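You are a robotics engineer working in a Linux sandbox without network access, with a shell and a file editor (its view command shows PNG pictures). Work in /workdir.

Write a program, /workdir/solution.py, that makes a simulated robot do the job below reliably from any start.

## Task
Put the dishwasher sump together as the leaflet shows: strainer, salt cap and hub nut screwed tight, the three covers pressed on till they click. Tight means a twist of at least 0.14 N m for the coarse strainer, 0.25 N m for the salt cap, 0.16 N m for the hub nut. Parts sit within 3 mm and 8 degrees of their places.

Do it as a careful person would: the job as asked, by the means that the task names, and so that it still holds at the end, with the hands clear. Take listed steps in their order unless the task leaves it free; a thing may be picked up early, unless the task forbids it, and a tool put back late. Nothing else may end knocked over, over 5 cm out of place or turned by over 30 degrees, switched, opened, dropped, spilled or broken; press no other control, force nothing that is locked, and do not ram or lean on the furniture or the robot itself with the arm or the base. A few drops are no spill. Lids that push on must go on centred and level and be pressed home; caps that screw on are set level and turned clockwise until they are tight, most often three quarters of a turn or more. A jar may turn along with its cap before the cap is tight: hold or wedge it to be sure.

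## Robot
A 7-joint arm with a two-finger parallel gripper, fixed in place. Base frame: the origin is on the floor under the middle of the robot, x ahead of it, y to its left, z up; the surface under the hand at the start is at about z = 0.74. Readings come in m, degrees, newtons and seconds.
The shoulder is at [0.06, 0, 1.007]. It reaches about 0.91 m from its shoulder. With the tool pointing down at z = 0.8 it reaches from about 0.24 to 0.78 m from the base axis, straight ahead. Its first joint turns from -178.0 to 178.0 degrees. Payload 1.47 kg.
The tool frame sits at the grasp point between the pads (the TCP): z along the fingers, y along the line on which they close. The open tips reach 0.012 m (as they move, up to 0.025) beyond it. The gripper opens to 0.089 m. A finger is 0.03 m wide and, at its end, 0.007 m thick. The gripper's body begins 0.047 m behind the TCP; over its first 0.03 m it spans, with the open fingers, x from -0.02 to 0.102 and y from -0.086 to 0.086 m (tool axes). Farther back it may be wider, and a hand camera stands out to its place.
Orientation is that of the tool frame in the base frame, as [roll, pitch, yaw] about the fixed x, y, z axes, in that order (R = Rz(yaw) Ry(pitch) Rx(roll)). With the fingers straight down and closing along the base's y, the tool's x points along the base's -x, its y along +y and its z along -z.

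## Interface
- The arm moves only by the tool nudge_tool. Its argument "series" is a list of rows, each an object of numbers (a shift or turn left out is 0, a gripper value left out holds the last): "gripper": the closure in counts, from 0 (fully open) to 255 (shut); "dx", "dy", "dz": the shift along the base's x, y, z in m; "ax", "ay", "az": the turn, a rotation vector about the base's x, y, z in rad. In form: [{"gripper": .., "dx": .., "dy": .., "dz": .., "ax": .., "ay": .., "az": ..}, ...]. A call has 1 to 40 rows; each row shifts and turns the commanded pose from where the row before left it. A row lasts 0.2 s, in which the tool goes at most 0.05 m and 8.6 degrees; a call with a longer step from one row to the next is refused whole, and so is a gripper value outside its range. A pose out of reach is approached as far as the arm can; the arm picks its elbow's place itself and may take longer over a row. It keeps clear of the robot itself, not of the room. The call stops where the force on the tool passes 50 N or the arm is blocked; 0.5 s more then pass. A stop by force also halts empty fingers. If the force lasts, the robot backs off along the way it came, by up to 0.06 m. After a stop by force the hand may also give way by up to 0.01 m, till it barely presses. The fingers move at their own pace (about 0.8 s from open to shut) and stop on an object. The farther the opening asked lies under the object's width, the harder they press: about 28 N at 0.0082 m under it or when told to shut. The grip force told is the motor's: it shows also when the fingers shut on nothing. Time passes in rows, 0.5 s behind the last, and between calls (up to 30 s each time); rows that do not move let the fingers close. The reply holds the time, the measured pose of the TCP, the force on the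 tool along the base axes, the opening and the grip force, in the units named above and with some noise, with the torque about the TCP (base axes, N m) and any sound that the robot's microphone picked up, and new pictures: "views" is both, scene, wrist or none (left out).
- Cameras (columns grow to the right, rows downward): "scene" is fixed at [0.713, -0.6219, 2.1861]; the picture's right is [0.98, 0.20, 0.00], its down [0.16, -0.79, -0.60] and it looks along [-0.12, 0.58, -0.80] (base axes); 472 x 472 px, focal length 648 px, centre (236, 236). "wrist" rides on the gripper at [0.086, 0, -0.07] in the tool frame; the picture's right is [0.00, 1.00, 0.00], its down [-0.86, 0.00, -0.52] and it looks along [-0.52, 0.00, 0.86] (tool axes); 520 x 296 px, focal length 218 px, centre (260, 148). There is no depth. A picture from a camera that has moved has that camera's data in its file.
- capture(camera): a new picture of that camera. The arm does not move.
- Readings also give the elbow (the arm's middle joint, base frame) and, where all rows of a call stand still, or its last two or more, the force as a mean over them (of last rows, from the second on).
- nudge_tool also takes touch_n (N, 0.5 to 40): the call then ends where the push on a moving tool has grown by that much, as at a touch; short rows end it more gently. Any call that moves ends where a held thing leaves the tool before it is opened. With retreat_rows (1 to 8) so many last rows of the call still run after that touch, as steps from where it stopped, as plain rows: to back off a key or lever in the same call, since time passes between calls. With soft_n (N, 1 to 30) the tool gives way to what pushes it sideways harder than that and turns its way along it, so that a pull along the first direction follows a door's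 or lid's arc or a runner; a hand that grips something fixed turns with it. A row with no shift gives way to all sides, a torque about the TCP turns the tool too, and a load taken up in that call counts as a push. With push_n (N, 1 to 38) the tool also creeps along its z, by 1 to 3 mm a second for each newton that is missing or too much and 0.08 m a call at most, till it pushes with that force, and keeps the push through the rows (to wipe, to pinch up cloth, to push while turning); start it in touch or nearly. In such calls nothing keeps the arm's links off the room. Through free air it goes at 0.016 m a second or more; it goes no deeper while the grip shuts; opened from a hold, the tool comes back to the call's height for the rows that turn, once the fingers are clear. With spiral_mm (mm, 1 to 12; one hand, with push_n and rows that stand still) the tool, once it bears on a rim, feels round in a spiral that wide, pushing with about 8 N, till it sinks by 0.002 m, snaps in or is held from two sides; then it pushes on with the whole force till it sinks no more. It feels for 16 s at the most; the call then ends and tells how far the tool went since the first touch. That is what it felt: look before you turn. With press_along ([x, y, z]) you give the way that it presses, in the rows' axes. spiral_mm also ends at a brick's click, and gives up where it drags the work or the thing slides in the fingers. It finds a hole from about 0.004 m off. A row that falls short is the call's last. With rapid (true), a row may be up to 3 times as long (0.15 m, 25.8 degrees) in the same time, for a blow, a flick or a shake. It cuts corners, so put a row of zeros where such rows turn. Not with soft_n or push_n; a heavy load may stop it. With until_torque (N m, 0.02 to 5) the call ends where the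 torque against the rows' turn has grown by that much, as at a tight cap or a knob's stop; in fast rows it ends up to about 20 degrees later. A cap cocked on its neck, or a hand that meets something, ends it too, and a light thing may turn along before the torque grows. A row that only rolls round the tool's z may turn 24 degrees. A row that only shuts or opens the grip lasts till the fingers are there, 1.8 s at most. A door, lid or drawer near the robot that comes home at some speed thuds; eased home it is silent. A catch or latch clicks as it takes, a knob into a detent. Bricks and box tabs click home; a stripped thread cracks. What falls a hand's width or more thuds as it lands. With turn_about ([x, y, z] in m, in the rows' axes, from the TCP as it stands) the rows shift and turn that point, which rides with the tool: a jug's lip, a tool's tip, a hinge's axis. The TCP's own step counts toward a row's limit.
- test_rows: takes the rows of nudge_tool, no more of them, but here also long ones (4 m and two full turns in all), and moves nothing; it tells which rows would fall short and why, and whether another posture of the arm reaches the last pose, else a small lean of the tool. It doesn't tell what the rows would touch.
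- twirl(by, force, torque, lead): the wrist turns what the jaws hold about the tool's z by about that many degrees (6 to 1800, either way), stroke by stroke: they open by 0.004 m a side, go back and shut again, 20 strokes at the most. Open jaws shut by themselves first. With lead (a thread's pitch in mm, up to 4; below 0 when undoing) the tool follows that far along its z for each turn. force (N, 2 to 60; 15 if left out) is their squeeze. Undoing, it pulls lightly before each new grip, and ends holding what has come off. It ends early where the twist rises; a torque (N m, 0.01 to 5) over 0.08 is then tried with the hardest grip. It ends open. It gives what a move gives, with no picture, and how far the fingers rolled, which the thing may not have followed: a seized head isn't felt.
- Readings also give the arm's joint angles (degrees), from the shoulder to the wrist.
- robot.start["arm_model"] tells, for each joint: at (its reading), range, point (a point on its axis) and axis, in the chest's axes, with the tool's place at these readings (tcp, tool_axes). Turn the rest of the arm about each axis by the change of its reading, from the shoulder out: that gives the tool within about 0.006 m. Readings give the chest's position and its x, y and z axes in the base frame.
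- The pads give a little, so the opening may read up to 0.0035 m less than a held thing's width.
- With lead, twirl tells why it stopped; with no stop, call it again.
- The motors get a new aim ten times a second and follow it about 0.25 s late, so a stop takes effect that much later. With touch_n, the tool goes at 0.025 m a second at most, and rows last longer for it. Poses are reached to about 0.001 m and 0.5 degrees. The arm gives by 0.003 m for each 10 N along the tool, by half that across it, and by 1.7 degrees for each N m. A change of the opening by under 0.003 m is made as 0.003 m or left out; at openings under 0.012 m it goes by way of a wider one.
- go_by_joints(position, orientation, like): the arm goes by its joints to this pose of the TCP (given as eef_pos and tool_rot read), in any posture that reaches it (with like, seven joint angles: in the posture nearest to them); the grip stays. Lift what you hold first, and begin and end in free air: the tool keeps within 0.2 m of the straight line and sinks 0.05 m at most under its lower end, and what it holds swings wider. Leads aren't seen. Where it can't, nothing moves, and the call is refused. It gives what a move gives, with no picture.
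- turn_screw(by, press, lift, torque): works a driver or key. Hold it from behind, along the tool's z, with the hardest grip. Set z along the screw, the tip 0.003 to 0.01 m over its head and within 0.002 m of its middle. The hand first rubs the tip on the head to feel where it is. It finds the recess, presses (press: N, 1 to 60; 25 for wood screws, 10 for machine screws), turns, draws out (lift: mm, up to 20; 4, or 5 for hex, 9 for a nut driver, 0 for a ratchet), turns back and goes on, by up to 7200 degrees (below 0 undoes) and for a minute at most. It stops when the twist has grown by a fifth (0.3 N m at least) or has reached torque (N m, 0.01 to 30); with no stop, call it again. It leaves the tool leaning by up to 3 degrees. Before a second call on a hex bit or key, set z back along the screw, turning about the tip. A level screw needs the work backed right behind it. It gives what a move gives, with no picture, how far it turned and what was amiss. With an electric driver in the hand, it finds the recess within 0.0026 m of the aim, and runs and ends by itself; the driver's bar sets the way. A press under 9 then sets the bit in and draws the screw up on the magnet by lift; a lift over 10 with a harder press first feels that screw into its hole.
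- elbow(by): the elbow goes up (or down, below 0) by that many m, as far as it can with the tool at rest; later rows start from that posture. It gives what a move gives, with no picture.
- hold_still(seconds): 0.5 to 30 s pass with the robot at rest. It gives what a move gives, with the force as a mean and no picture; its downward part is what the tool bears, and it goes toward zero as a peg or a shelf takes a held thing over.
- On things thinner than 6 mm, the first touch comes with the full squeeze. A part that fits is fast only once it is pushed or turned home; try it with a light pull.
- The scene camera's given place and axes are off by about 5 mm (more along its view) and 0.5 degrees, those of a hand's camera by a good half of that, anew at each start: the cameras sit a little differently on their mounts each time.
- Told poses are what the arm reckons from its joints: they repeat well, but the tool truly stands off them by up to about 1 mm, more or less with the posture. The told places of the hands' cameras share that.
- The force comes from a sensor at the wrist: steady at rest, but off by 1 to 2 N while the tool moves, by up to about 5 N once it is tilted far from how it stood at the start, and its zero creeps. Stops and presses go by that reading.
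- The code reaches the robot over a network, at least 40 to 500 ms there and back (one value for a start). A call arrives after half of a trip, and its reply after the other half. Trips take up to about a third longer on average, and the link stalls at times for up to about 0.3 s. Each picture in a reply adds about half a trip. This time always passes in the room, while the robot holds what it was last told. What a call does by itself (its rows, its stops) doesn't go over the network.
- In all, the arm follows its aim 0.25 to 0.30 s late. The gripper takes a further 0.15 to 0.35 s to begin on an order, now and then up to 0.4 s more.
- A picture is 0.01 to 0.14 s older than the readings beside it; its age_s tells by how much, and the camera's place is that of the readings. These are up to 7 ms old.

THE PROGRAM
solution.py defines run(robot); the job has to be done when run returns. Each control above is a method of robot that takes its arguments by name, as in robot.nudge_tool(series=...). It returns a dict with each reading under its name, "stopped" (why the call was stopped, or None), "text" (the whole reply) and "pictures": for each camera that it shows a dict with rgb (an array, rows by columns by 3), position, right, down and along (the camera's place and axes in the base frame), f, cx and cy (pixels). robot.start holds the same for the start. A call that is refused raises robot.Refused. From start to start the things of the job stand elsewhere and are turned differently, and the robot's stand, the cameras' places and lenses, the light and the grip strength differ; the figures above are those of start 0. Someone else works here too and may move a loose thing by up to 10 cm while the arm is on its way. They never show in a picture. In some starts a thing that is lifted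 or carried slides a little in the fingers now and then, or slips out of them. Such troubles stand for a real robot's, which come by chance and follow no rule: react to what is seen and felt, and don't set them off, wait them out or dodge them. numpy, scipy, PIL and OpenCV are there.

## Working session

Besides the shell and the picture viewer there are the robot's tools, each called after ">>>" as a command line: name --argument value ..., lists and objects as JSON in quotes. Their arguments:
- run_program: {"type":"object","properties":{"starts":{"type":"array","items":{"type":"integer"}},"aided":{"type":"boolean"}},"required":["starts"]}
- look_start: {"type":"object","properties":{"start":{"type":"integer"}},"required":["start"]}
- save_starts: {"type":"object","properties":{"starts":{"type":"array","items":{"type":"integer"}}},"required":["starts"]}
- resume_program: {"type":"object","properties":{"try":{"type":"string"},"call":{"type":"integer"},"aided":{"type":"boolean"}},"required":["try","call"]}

Start 0 reads:
clock: 0.0
eef_pos: [0.0929, 0.4983, 1.0537]
tool_rot: [-180.0, 0.0, 180.0]
contact_force: [0.0, 0.0, 0.0]
ft_torque: [0.0, 0.0, 0.0]
gripper_width: 0.0888
grasp_force: 0.0
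joint angles: [85.9, 3.9, 0.3, 98.0, 0.0, 78.0, -93.7]
elbow: [0.065, 0.072, 1.296]
chest position: [-0.0, -0.0001, 1.0071]
chest axes: [[1.0, 0.0, 0.0], [0.0, 1.0, 0.0], [0.0, 0.0, 1.0]]
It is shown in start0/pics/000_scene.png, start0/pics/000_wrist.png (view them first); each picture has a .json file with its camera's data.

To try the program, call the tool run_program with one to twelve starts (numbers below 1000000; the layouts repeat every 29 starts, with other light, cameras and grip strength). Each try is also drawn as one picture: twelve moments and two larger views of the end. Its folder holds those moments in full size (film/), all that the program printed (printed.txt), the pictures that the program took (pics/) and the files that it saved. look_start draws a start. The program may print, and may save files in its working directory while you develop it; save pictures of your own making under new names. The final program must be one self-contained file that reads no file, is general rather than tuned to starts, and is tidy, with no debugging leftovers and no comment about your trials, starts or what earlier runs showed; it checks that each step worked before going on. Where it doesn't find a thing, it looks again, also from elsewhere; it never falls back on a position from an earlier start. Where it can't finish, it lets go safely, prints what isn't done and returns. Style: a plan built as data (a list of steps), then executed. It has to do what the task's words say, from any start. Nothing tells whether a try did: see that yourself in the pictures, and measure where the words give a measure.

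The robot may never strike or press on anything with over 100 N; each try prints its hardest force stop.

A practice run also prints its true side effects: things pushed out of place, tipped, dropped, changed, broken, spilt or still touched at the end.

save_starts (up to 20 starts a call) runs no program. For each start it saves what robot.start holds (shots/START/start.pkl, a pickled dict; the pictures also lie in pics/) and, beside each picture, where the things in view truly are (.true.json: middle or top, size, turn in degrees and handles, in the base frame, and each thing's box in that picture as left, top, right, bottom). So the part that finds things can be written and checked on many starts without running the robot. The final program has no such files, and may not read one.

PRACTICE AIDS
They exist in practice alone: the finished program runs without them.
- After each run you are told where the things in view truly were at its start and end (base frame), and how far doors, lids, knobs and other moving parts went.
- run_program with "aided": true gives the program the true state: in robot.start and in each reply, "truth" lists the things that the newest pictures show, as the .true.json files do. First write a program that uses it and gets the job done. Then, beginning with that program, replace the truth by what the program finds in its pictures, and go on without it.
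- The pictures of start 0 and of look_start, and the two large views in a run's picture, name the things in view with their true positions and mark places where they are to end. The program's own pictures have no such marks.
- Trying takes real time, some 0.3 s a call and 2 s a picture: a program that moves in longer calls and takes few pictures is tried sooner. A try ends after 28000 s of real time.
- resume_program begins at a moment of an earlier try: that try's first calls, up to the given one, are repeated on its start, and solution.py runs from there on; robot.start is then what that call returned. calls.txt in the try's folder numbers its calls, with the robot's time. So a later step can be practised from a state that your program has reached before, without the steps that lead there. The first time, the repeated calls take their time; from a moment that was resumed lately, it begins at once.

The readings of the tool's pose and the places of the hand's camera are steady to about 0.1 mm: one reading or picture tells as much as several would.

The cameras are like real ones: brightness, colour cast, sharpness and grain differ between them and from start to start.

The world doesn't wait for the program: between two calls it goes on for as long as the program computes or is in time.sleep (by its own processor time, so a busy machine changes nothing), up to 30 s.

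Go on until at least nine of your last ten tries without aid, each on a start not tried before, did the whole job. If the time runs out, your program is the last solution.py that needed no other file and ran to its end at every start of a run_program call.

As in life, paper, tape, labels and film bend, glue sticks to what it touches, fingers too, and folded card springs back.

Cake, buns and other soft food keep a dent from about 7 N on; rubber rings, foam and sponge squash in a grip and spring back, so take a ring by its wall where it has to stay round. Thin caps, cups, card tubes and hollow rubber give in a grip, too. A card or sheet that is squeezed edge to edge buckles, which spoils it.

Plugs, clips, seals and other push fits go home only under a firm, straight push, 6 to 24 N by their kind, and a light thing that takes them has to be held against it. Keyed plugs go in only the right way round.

```bash
cd /workdir; ls -laR . | head -50; cat start0/pics/*.json
```

```text
.:
total 16
drwxr-xr-x  4 agent agent 4096 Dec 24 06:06 .
drwxr-xr-x 22 root  root  4096 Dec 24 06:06 ..
drwxr-xr-x  2 agent agent 4096 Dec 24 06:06 pics
drwxr-xr-x  3 agent agent 4096 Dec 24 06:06 start0

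./pics:
total 8
drwxr-xr-x 2 agent agent 4096 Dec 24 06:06 .
drwxr-xr-x 4 agent agent 4096 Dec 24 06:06 ..

./start0:
total 12
drwxr-xr-x 3 agent agent 4096 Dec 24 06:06 .
drwxr-xr-x 4 agent agent 4096 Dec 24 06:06 ..
drwxr-xr-x 2 agent agent 4096 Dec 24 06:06 pics

./start0/pics:
total 564
drwxr-xr-x 2 agent agent   4096 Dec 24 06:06 .
drwxr-xr-x 3 agent agent   4096 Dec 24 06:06 ..
-rw-r--r-- 1 agent agent    197 Jan  1  1970 000_scene.json
-rw-r--r-- 1 agent agent 344272 Jan  1  1970 000_scene.png
-rw-r--r-- 1 agent agent    196 Jan  1  1970 000_wrist.json
-rw-r--r-- 1 agent agent 212926 Jan  1  1970 000_wrist.png
{"position": [0.713, -0.6219, 2.1861], "right": [0.9788, 0.2047, 0.0], "down": [0.1644, -0.7862, -0.5958], "along": [-0.1219, 0.5831, -0.8032], "f": 648.4, "cx": 236.0, "cy": 236.0, "age_s": 0.082}{"position": [0.0058, 0.4973, 1.1252], "right": [-0.0005, 1.0, 0.0013], "down": [0.8562, -0.0003, 0.5168], "along": [0.5168, 0.0014, -0.8562], "f": 217.7, "cx": 260.0, "cy": 148.0, "age_s": 0.074}
```

View /workdir/start0/pics/000_scene.png

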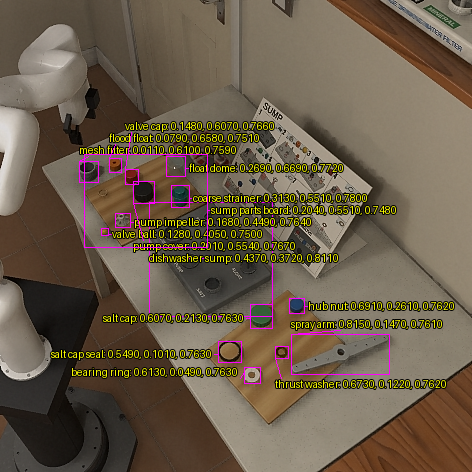

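View /workdir/start0/pics/000_wrist.png

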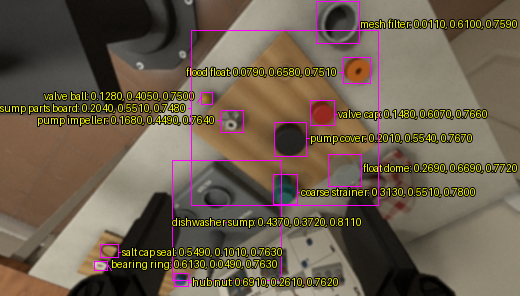

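>>> save_starts --starts '[0,1,2,3,4,5,6,7,8,9,10,11,12,13,14,15,16,17,18,19]'

```text
shots/0: start.pkl, pics/000_scene.true.json, pics/000_wrist.true.json
shots/1: start.pkl, pics/000_scene.true.json, pics/000_wrist.true.json
shots/2: start.pkl, pics/000_scene.true.json, pics/000_wrist.true.json
shots/3: start.pkl, pics/000_scene.true.json, pics/000_wrist.true.json
shots/4: start.pkl, pics/000_scene.true.json, pics/000_wrist.true.json
shots/5: start.pkl, pics/000_scene.true.json, pics/000_wrist.true.json
shots/6: start.pkl, pics/000_scene.true.json, pics/000_wrist.true.json
shots/7: start.pkl, pics/000_scene.true.json, pics/000_wrist.true.json
shots/8: start.pkl, pics/000_scene.true.json, pics/000_wrist.true.json
shots/9: start.pkl, pics/000_scene.true.json, pics/000_wrist.true.json
shots/10: start.pkl, pics/000_scene.true.json, pics/000_wrist.true.json
shots/11: start.pkl, pics/000_scene.true.json, pics/000_wrist.true.json
shots/12: start.pkl, pics/000_scene.true.json, pics/000_wrist.true.json
shots/13: start.pkl, pics/000_scene.true.json, pics/000_wrist.true.json
shots/14: start.pkl, pics/000_scene.true.json, pics/000_wrist.true.json
shots/15: start.pkl, pics/000_scene.true.json, pics/000_wrist.true.json
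shots/16: start.pkl, pics/000_scene.true.json, pics/000_wrist.true.json
shots/17: start.pkl, pics/000_scene.true.json, pics/000_wrist.true.json
shots/18: start.pkl, pics/000_scene.true.json, pics/000_wrist.true.json
shots/19: start.pkl, pics/000_scene.true.json, pics/000_wrist.true.json
```

```bash
cd /workdir; ls -R shots | head -40; cat shots/0/pics/*scene.true.json; nproc; free -g; python -V; pip list 2>/dev/null
```

```text
shots:
0
1
10
11
12
13
14
15
16
17
18
19
2
3
4
5
6
7
8
9

shots/0:
pics
start.pkl

shots/0/pics:
000_scene.json
000_scene.png
000_scene.true.json
000_wrist.json
000_wrist.png
000_wrist.true.json

shots/1:
pics
start.pkl

shots/1/pics:
000_scene.json
{"time_s": 0.0, "things": [{"name": "dishwasher sump", "centre": [0.437, 0.372, 0.811], "size": [0.3, 0.21, 0.142], "yaw": -46.0, "tilt": 0, "foot_top_z": [0.74, 0.882], "box": [149, 202, 272, 316]}, {"name": "valve ball", "centre": [0.128, 0.405, 0.75], "size": [0.02, 0.02, 0.02], "yaw": 107.0, "tilt": 0, "foot_top_z": [0.74, 0.76], "box": [101, 228, 108, 235]}, {"name": "pump impeller", "centre": [0.168, 0.449, 0.764], "size": [0.04, 0.04, 0.024], "yaw": 142.0, "tilt": 0, "foot_top_z": [0.752, 0.776], "box": [115, 213, 130, 227]}, {"name": "mesh filter", "centre": [0.011, 0.61, 0.759], "size": [0.05, 0.05, 0.038], "yaw": 160.0, "tilt": 0, "foot_top_z": [0.74, 0.778], "box": [79, 161, 98, 182]}, {"name": "flood float", "centre": [0.079, 0.658, 0.751], "size": [0.036, 0.036, 0.022], "yaw": 170.0, "tilt": 0, "foot_top_z": [0.74, 0.762], "box": [109, 158, 121, 172]}, {"name": "salt cap seal", "centre": [0.549, 0.101, 0.763], "size": [0.056, 0.056, 0.004], "yaw": -39.0, "tilt": 0, "foot_top_z": [0.761, 0.765], "box": [218, 341, 241, 362]}, {"name": "bearing ring", "centre": [0.613, 0.049, 0.763], "size":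 [0.038, 0.038, 0.005], "yaw": -39.0, "tilt": 0, "foot_top_z": [0.761, 0.766], "box": [244, 367, 260, 383]}, {"name": "spray arm", "centre": [0.815, 0.147, 0.761], "size": [0.256, 0.044, 0.018], "yaw": 31.0, "tilt": 0, "foot_top_z": [0.752, 0.77], "box": [291, 334, 389, 374]}, {"name": "thrust washer", "centre": [0.673, 0.122, 0.762], "size": [0.03, 0.03, 0.003], "yaw": -39.0, "tilt": 0, "foot_top_z": [0.761, 0.764], "box": [275, 346, 288, 358]}, {"name": "valve cap", "centre": [0.148, 0.607, 0.766], "size": [0.036, 0.036, 0.028], "yaw": -45.0, "tilt": 0, "foot_top_z": [0.752, 0.78], "box": [125, 169, 138, 184]}, {"name": "pump cover", "centre": [0.201, 0.554, 0.767], "size": [0.057, 0.057, 0.031], "yaw": -45.0, "tilt": 0, "foot_top_z": [0.752, 0.783], "box": [133, 181, 154, 203]}, {"name": "coarse strainer", "centre": [0.313, 0.551, 0.78], "size": [0.05, 0.05, 0.056], "yaw": -64.0, "tilt": 0, "foot_top_z": [0.752, 0.808], "box": [171, 185, 189, 207]}, {"name": "float dome", "centre": [0.269, 0.669, 0.772], "size": [0.053, 0.053, 0.04], "yaw": 149.0, "tilt": 0, "foot_top_z": [0.752, 0.792], "box": [166, 156, 185, 176]}, {"name": "salt cap", "centre": [0.607, 0.213, 0.763], "size": [0.056, 0.056, 0.022], "yaw": 161.0, "tilt": 0, "foot_top_z": [0.752, 0.774], "box": [250, 304, 272, 328]}, {"name": "hub nut", "centre": [0.691, 0.261, 0.762], "size": [0.036, 0.036, 0.02], "yaw": -5.0, "tilt": 0, "foot_top_z": [0.752, 0.772], "box": [289, 298, 304, 313]}, {"name": "sump parts board", "centre": [0.204, 0.551, 0.748], "size": [0.24, 0.28, 0.017], "yaw": -45.0, "tilt": 0, "foot_top_z": [0.74, 0.757], "box": [84, 154, 207, 247]}]}2
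               total        used        free      shared  buff/cache   available
Mem:               3           0           3           0           0           3
Swap:              0           0           0
Python 3.13.15
```

```bash
cd /workdir; python -c "
import pickle,numpy as np
d=pickle.load(open('shots/0/start.pkl','rb'))
for k,v in d.items():
    if k=='pictures':
        for c,p in v.items(): print(c,{a:(b if a!='rgb' else b.shape) for a,b in p.items()})
    else: print(k,':',v)
import cv2,scipy,PIL
print(cv2.__version__,scipy.__version__,np.__version__,PIL.__version__)
for n in ['torch','sklearn','numba','matplotlib','skimage','mujoco','jax']:
    try:
        __import__(n);print(n,'ok')
    except Exception as e: print(n,'no')
"; which gcc g++ cc clang; mkdir -p v; python -c "
import cv2
im=cv2.imread('shots/0/pics/000_scene.png');cv2.imwrite('v/a.png',cv2.resize(im[80:440,50:410],None,fx=3.5,fy=3.5,interpolation=cv2.INTER_CUBIC))
im=cv2.imread('shots/0/pics/000_wrist.png');cv2.imwrite('v/b.png',cv2.resize(im,None,fx=2.5,fy=2.5,interpolation=cv2.INTER_CUBIC))"
```

```text
stopped : None
text : clock: 0.0
eef_pos: [0.0929, 0.4983, 1.0537]
tool_rot: [-180.0, 0.0, 180.0]
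contact_force: [0.0, 0.0, 0.0]
ft_torque: [0.0, 0.0, 0.0]
gripper_width: 0.0888
grasp_force: 0.0
joint angles: [85.9, 3.9, 0.3, 98.0, 0.0, 78.0, -93.7]
elbow: [0.065, 0.072, 1.296]
chest position: [-0.0, -0.0001, 1.0071]
chest axes: [[1.0, 0.0, 0.0], [0.0, 1.0, 0.0], [0.0, 0.0, 1.0]]
clock : 0.0
eef_pos : [0.0929, 0.4983, 1.0537]
tool_rot : [-180.0, 0.0, 180.0]
contact_force : [0.0, 0.0, 0.0]
ft_torque : [0.0, 0.0, 0.0]
gripper_width : 0.0888
grasp_force : 0.0
joint angles : [85.9, 3.9, 0.3, 98.0, 0.0, 78.0, -93.7]
elbow : [0.065, 0.072, 1.296]
chest position : [-0.0, -0.0001, 1.0071]
chest axes : [[1.0, 0.0, 0.0], [0.0, 1.0, 0.0], [0.0, 0.0, 1.0]]
scene {'position': array([ 0.713 , -0.6219,  2.1861]), 'right': array([0.9788, 0.2047, 0.    ]), 'down': array([ 0.1644, -0.7862, -0.5958]), 'along': array([-0.1219,  0.5831, -0.8032]), 'f': 648.4, 'cx': 236.0, 'cy': 236.0, 'age_s': 0.082, 'rgb': (472, 472, 3)}
wrist {'position': array([0.0058, 0.4973, 1.1252]), 'right': array([-5.0e-04,  1.0e+00,  1.3e-03]), 'down': array([ 8.562e-01, -3.000e-04,  5.168e-01]), 'along': array([ 0.5168,  0.0014, -0.8562]), 'f': 217.7, 'cx': 260.0, 'cy': 148.0, 'age_s': 0.074, 'rgb': (296, 520, 3)}
arm_model : {'at': [85.94, 3.91, 0.3, 98.04, -0.04, 78.04, -93.74], 'range': [[-175.0, 175.0], [-116.0, 118.0], [-175.0, 175.0], [-3.0, 181.0], [-175.0, 175.0], [-95.0, 178.0], [-175.0, 175.0]], 'point': [[0.06, 0.0, 0.0], [0.06, 0.0, 0.0], [0.0614, 0.0199, 0.2923], [0.0648, 0.0722, 0.2887], [0.0879, 0.4226, 0.2936], [0.0879, 0.4226, 0.2936], [0.0928, 0.4984, 0.1966]], 'axis': [[0.0, 0.0, 1.0], [-0.9975, 0.0708, 0.0], [0.0048, 0.068, 0.9977], [-0.9979, 0.0655, 0.0004], [0.064, 0.9762, -0.2071], [-0.9979, 0.0654, -0.0003], [0.0003, 0.0, -1.0]], 'slides': [False, False, False, False, False, False, False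], 'tcp': [0.0929, 0.4984, 0.0468], 'tool_axes': [[-1.0, 0.0001, -0.0003], [0.0001, 1.0, 0.0], [0.0003, 0.0, -1.0]]}
4.12.0 1.16.1 2.3.5 12.3.0
torch no
sklearn no
numba no
matplotlib no
skimage no
mujoco ok
jax nowhich: no gcc in (/usr/local/sbin:/usr/local/bin:/usr/sbin:/usr/bin:/sbin:/bin)
which: no g++ in (/usr/local/sbin:/usr/local/bin:/usr/sbin:/usr/bin:/sbin:/bin)
which: no cc in (/usr/local/sbin:/usr/local/bin:/usr/sbin:/usr/bin:/sbin:/bin)
which: no clang in (/usr/local/sbin:/usr/local/bin:/usr/sbin:/usr/bin:/sbin:/bin)
```

View /workdir/v/a.png

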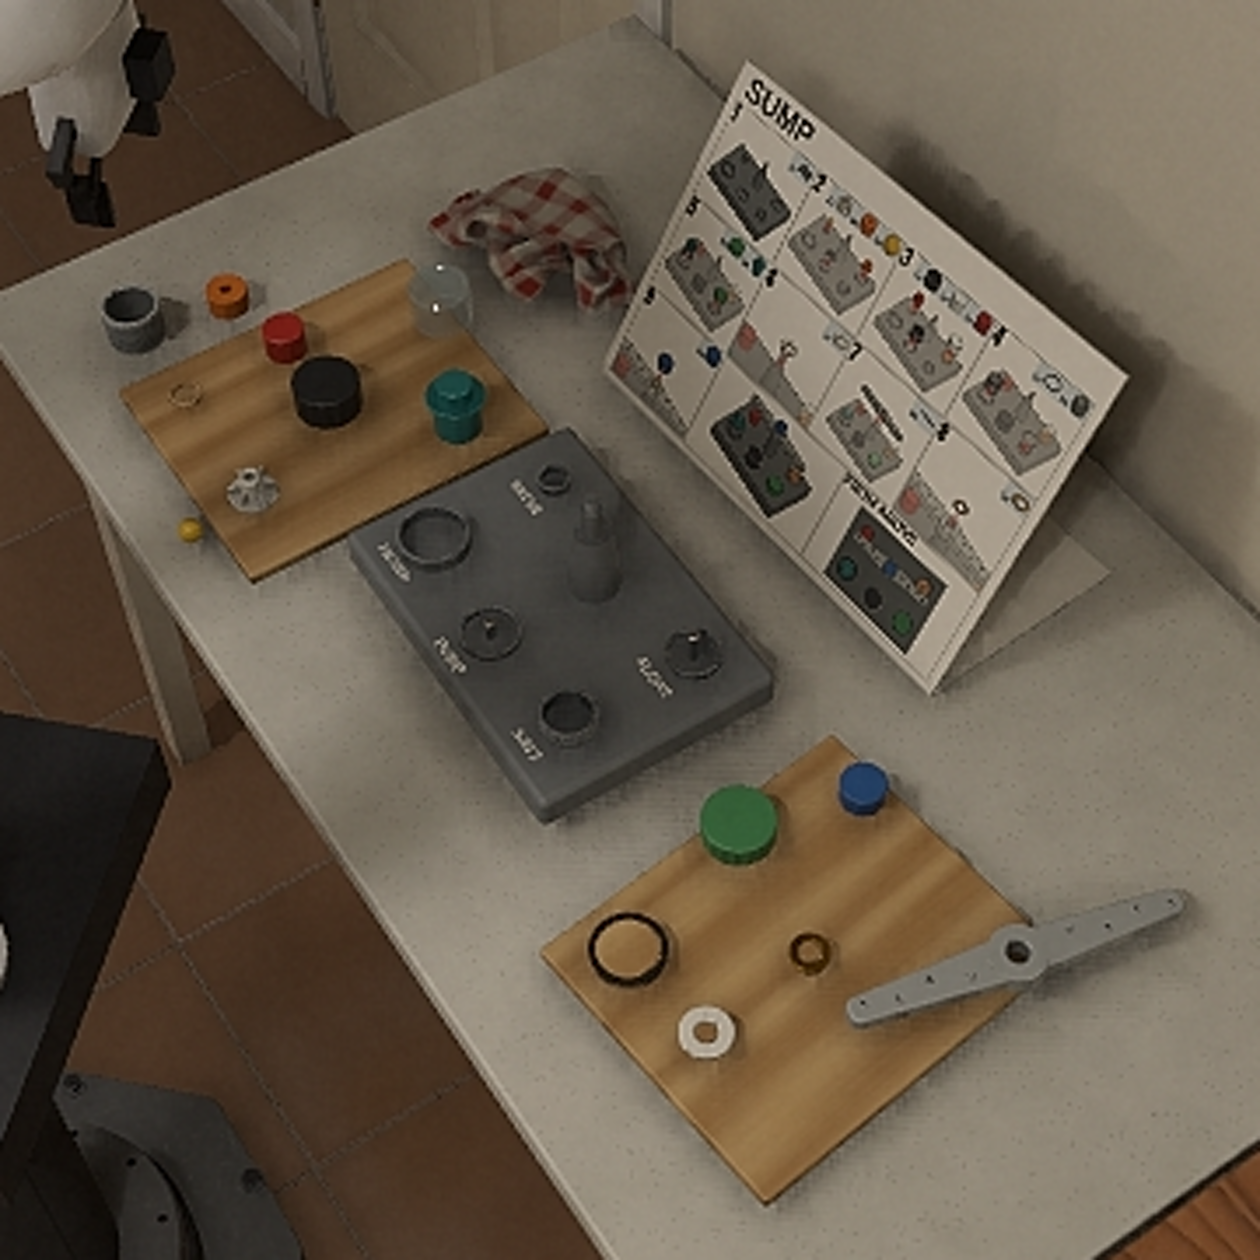

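View /workdir/v/b.png

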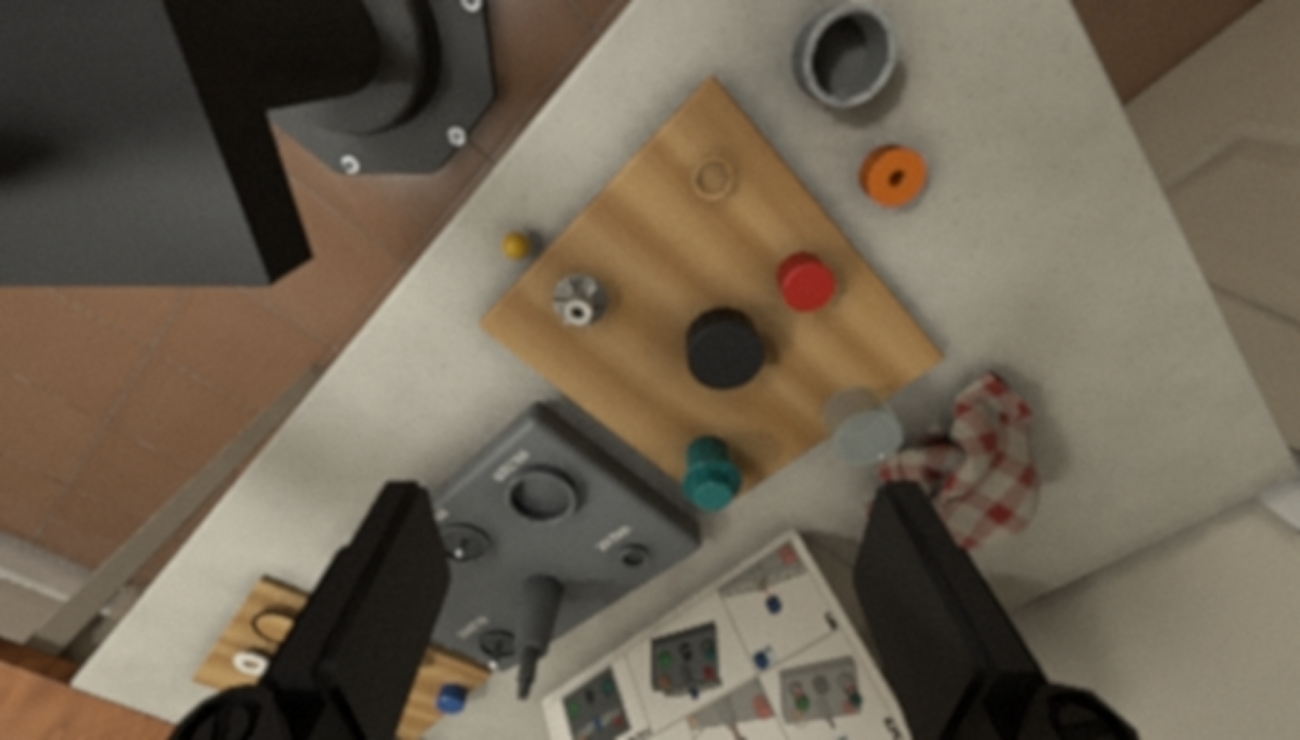

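>>> save_starts --starts '[20,21,22,23,24,25,26,27,28,29,30,31,32,33,34,35,36,37,38,39]'

```text
shots/20: start.pkl, pics/000_scene.true.json, pics/000_wrist.true.json
shots/21: start.pkl, pics/000_scene.true.json, pics/000_wrist.true.json
shots/22: start.pkl, pics/000_scene.true.json, pics/000_wrist.true.json
shots/23: start.pkl, pics/000_scene.true.json, pics/000_wrist.true.json
shots/24: start.pkl, pics/000_scene.true.json, pics/000_wrist.true.json
shots/25: start.pkl, pics/000_scene.true.json, pics/000_wrist.true.json
shots/26: start.pkl, pics/000_scene.true.json, pics/000_wrist.true.json
shots/27: start.pkl, pics/000_scene.true.json, pics/000_wrist.true.json
shots/28: start.pkl, pics/000_scene.true.json, pics/000_wrist.true.json
shots/29: start.pkl, pics/000_scene.true.json, pics/000_wrist.true.json
shots/30: start.pkl, pics/000_scene.true.json, pics/000_wrist.true.json
shots/31: start.pkl, pics/000_scene.true.json, pics/000_wrist.true.json
shots/32: start.pkl, pics/000_scene.true.json, pics/000_wrist.true.json
shots/33: start.pkl, pics/000_scene.true.json, pics/000_wrist.true.json
shots/34: start.pkl, pics/000_scene.true.json, pics/000_wrist.true.json
shots/35: start.pkl, pics/000_scene.true.json, pics/000_wrist.true.json
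shots/36: start.pkl, pics/000_scene.true.json, pics/000_wrist.true.json
shots/37: start.pkl, pics/000_scene.true.json, pics/000_wrist.true.json
shots/38: start.pkl, pics/000_scene.true.json, pics/000_wrist.true.json
shots/39: start.pkl, pics/000_scene.true.json, pics/000_wrist.true.json
```

```bash
cd /workdir; python -c "
import cv2,numpy as np
for k in range(3):
    ims=[cv2.imread(f'shots/{i}/pics/000_scene.png') for i in range(12*k,12*k+12)]
    ims=[cv2.resize(i,(472,472)) for i in ims]
    for j,i in enumerate(ims): cv2.putText(i,str(12*k+j),(5,25),0,0.8,(0,255,255),2)
    cv2.imwrite(f'v/m{k}.png',np.vstack([np.hstack(ims[r*4:r*4+4]) for r in range(3)]))
"
```

```text
(no output)
```

View /workdir/v/m0.png

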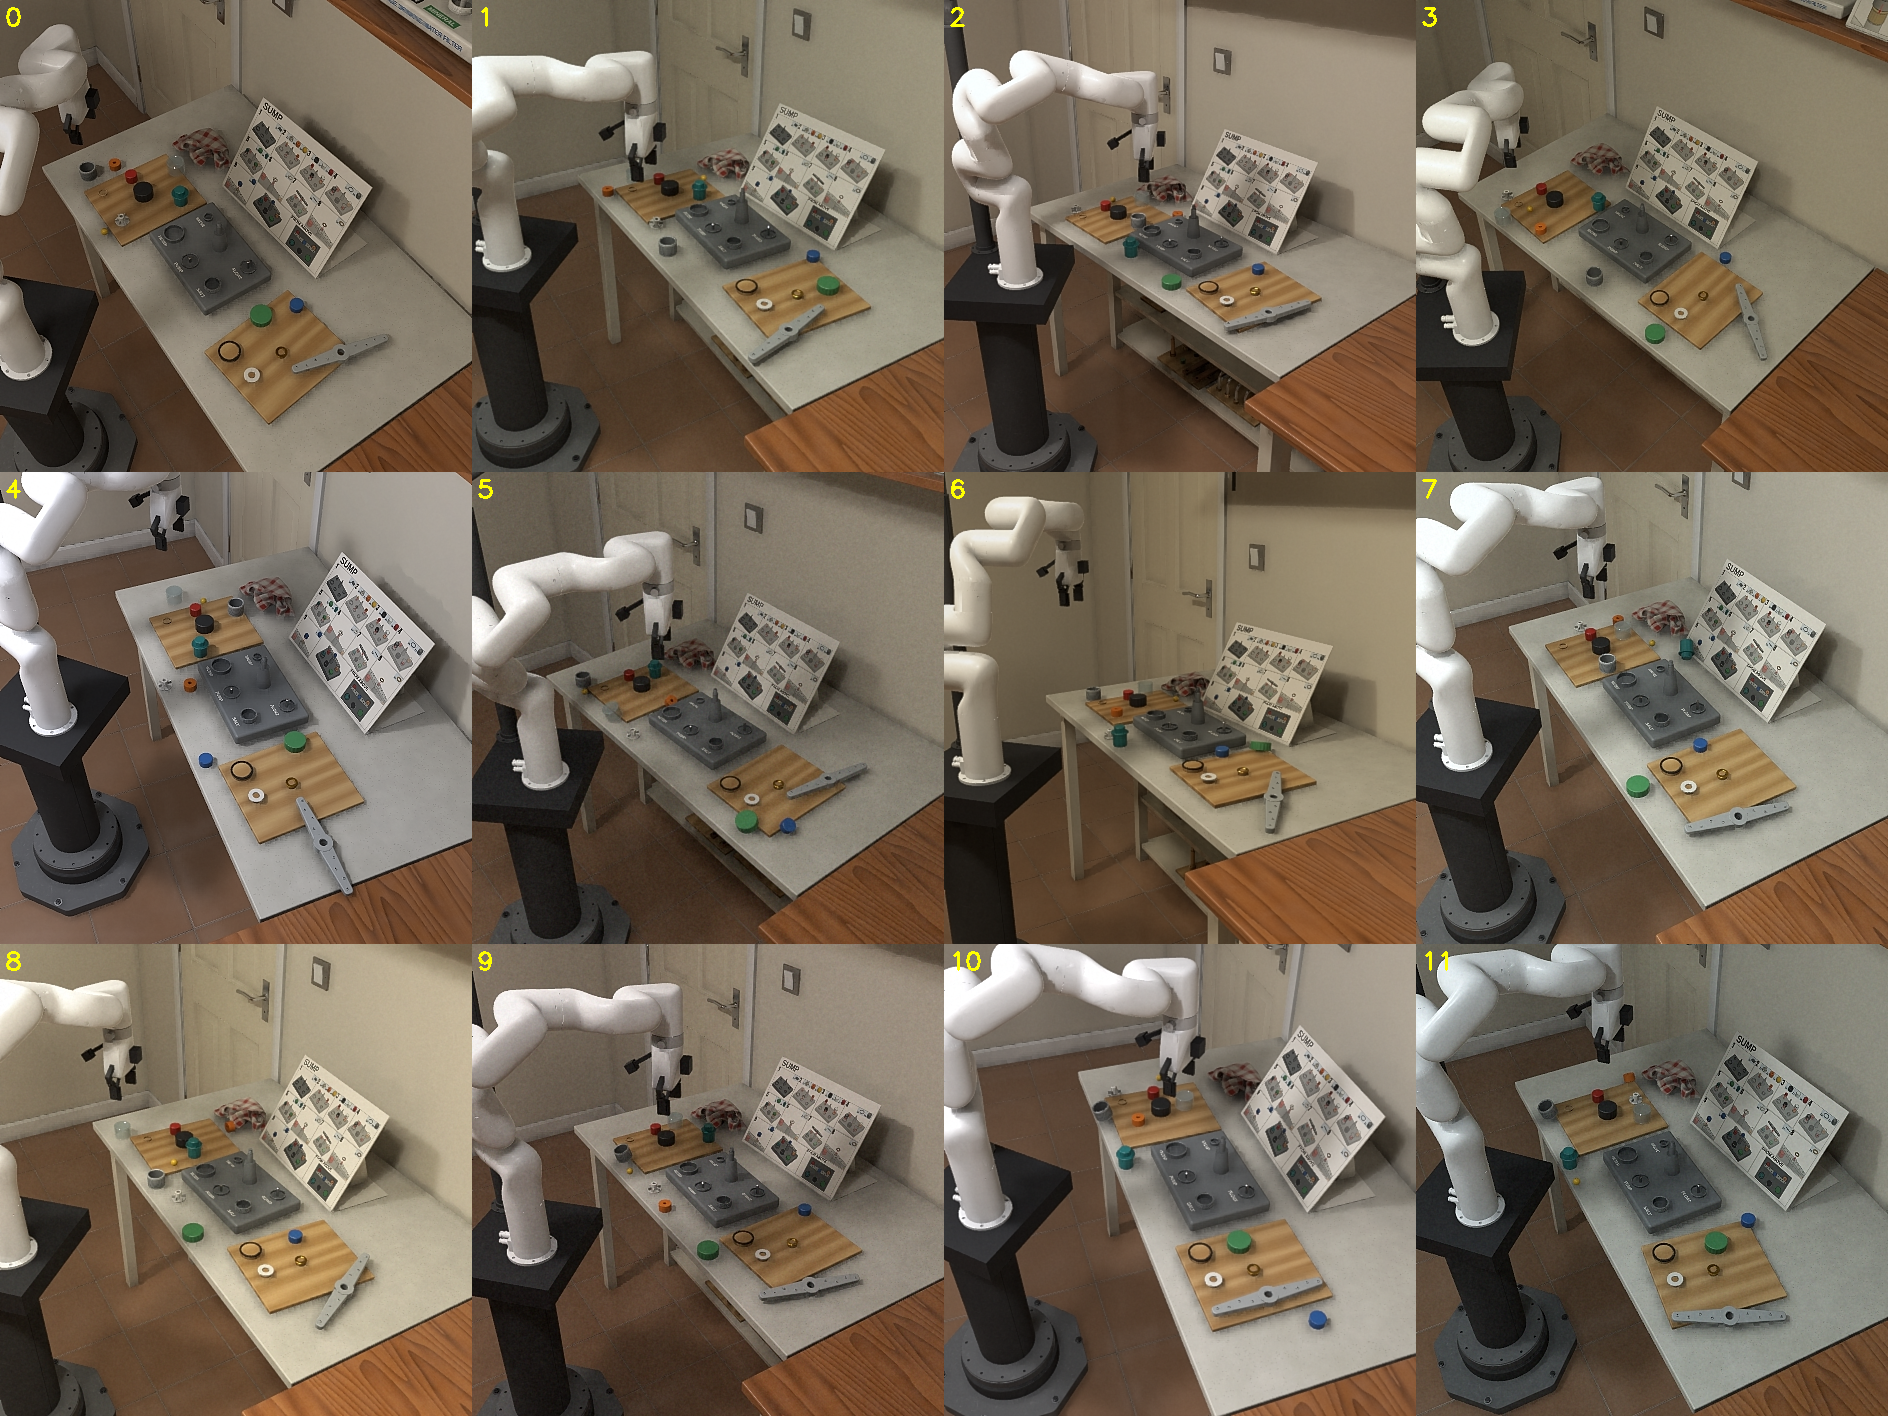

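View /workdir/v/m1.png

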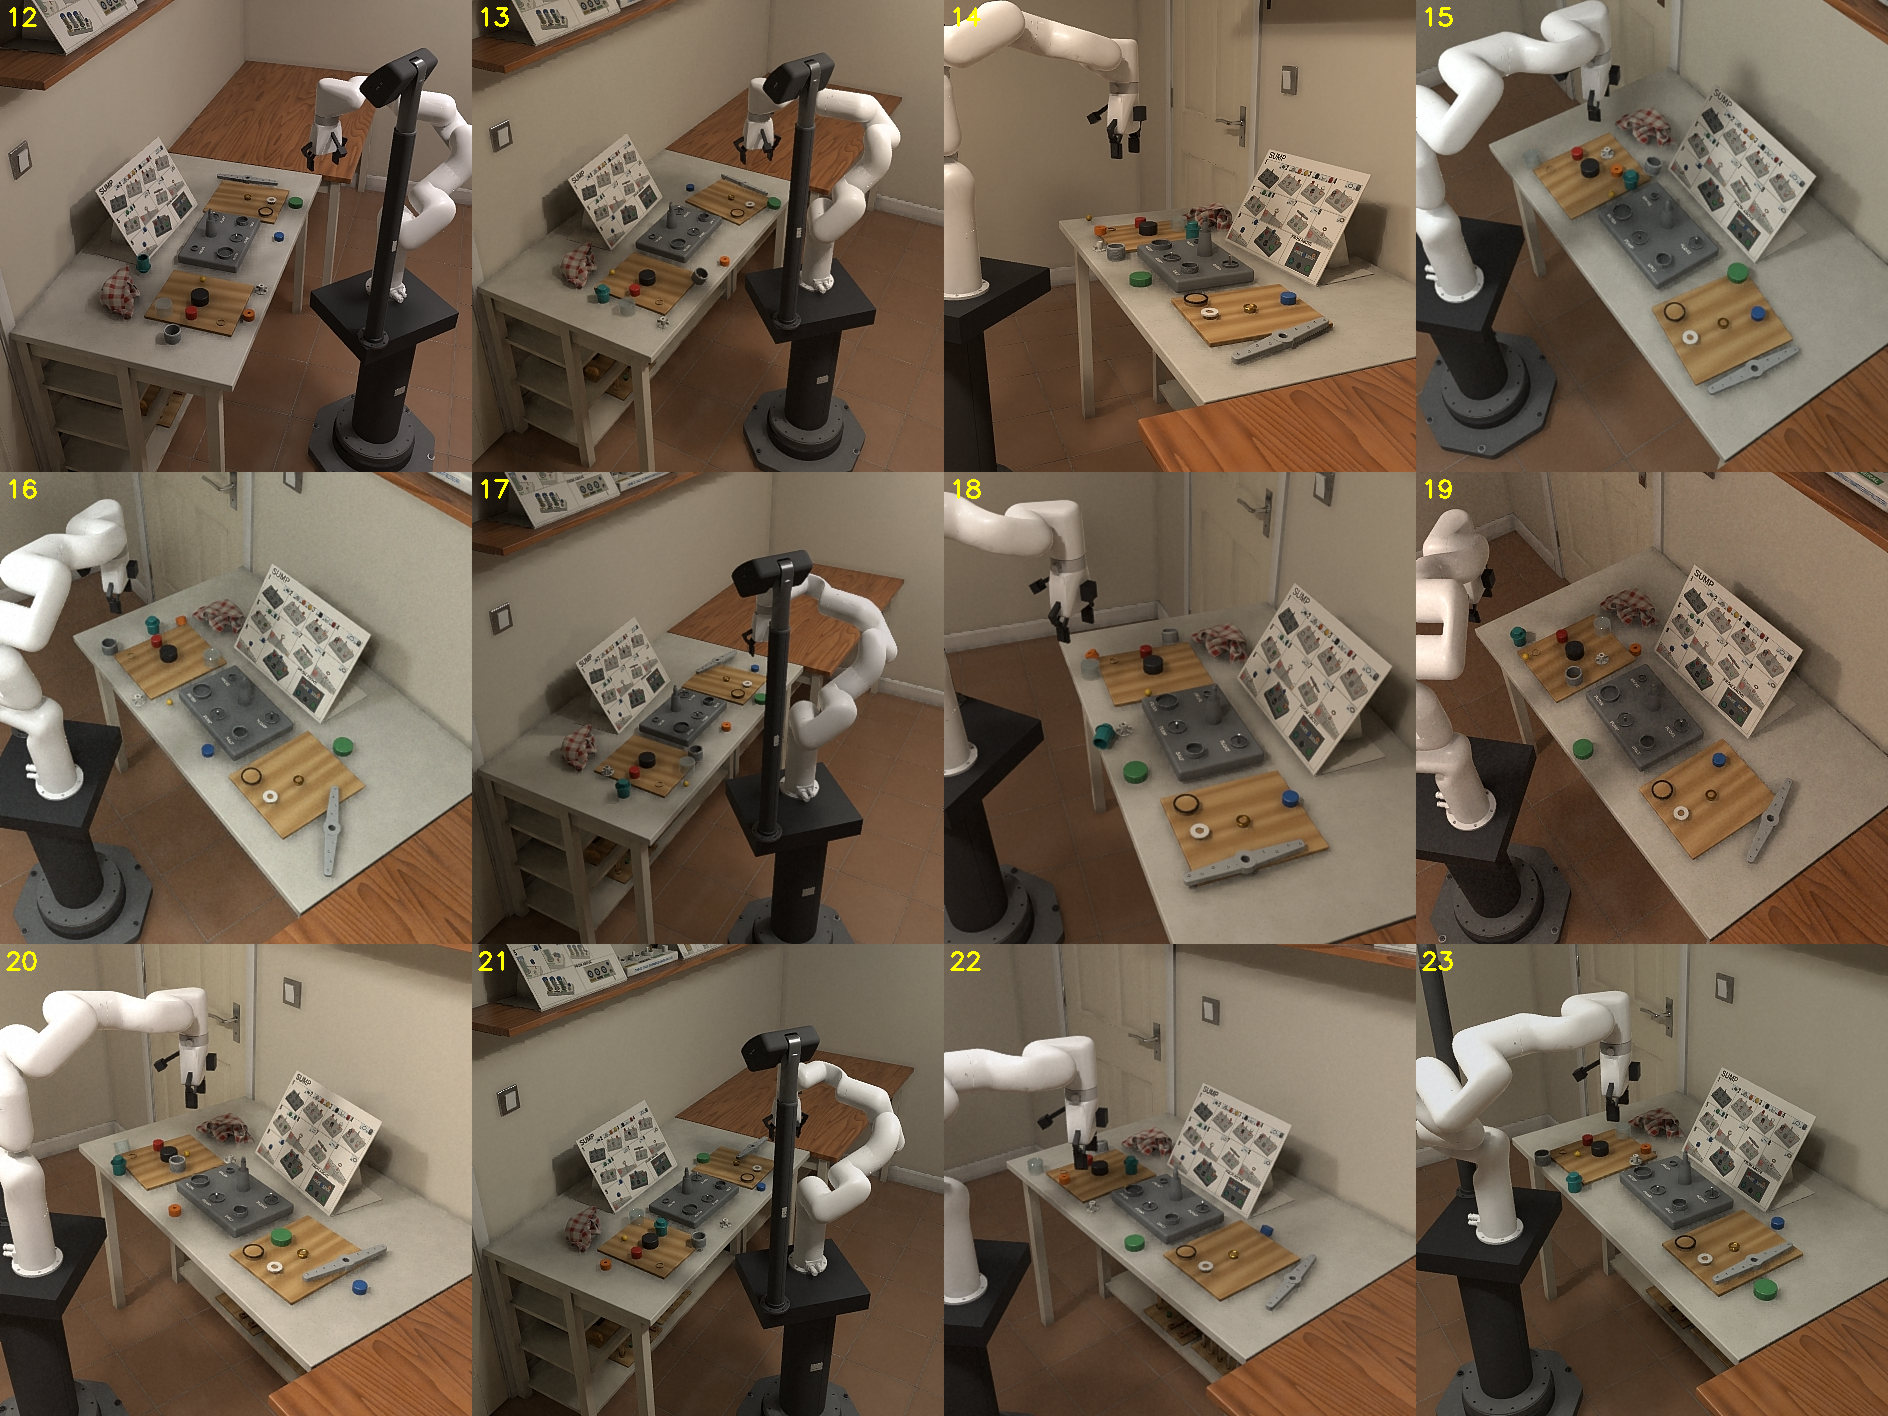

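```bash
cd /workdir; cat > stat.py <<'E'
import json,pickle,numpy as np,collections
rows=collections.defaultdict(list)
for s in range(40):
    T={}
    for c in('scene','wrist'):
        for t in json.load(open(f'shots/{s}/pics/000_{c}.true.json'))['things']: T[t['name']]=t
    d=pickle.load(open(f'shots/{s}/start.pkl','rb'))
    S=T['dishwasher sump'];a=np.radians(S['yaw']);R=np.array([[np.cos(a),np.sin(a)],[-np.sin(a),np.cos(a)]])
    print(s,'sump',S['centre'],S['yaw'],'eef',d['eef_pos'],d['tool_rot'],'chest',d['chest position'],'rob in sump',np.round(R@(np.array([0.06,0])-S['centre'][:2]),2),len(T),d['wrist']['f'],d['wrist']['rgb'].shape, d['joint angles'])
    for n,t in T.items():
        p=R@(np.array(t['centre'][:2])-S['centre'][:2])
        rows[n].append((s,*np.round(p,3),t['foot_top_z'],t['tilt'],(t['yaw']-S['yaw']+180)%360-180,t['size'],round(np.hypot(t['centre'][0]-.06,t['centre'][1]),2)))
for n,r in rows.items():
    if n=='dishwasher sump':continue
    print(n,len(r))
    print('  '+' | '.join(f"{x[0]}:({x[1]:.3f},{x[2]:.3f}) z{x[3][0]:.3f} r{x[7]}"+(f" T{x[4]}" if x[4] else '') for x in r if x[0]<29))
E
mv stat.py stats_.py; python stats_.py
```

```text
Traceback (most recent call last):
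  File "/workdir/stats_.py", line 9, in <module>
    print(s,'sump',S['centre'],S['yaw'],'eef',d['eef_pos'],d['tool_rot'],'chest',d['chest position'],'rob in sump',np.round(R@(np.array([0.06,0])-S['centre'][:2]),2),len(T),d['wrist']['f'],d['wrist']['rgb'].shape, d['joint angles'])
                                                                                                                                                                             ~^^^^^^^^^
KeyError: 'wrist'
```

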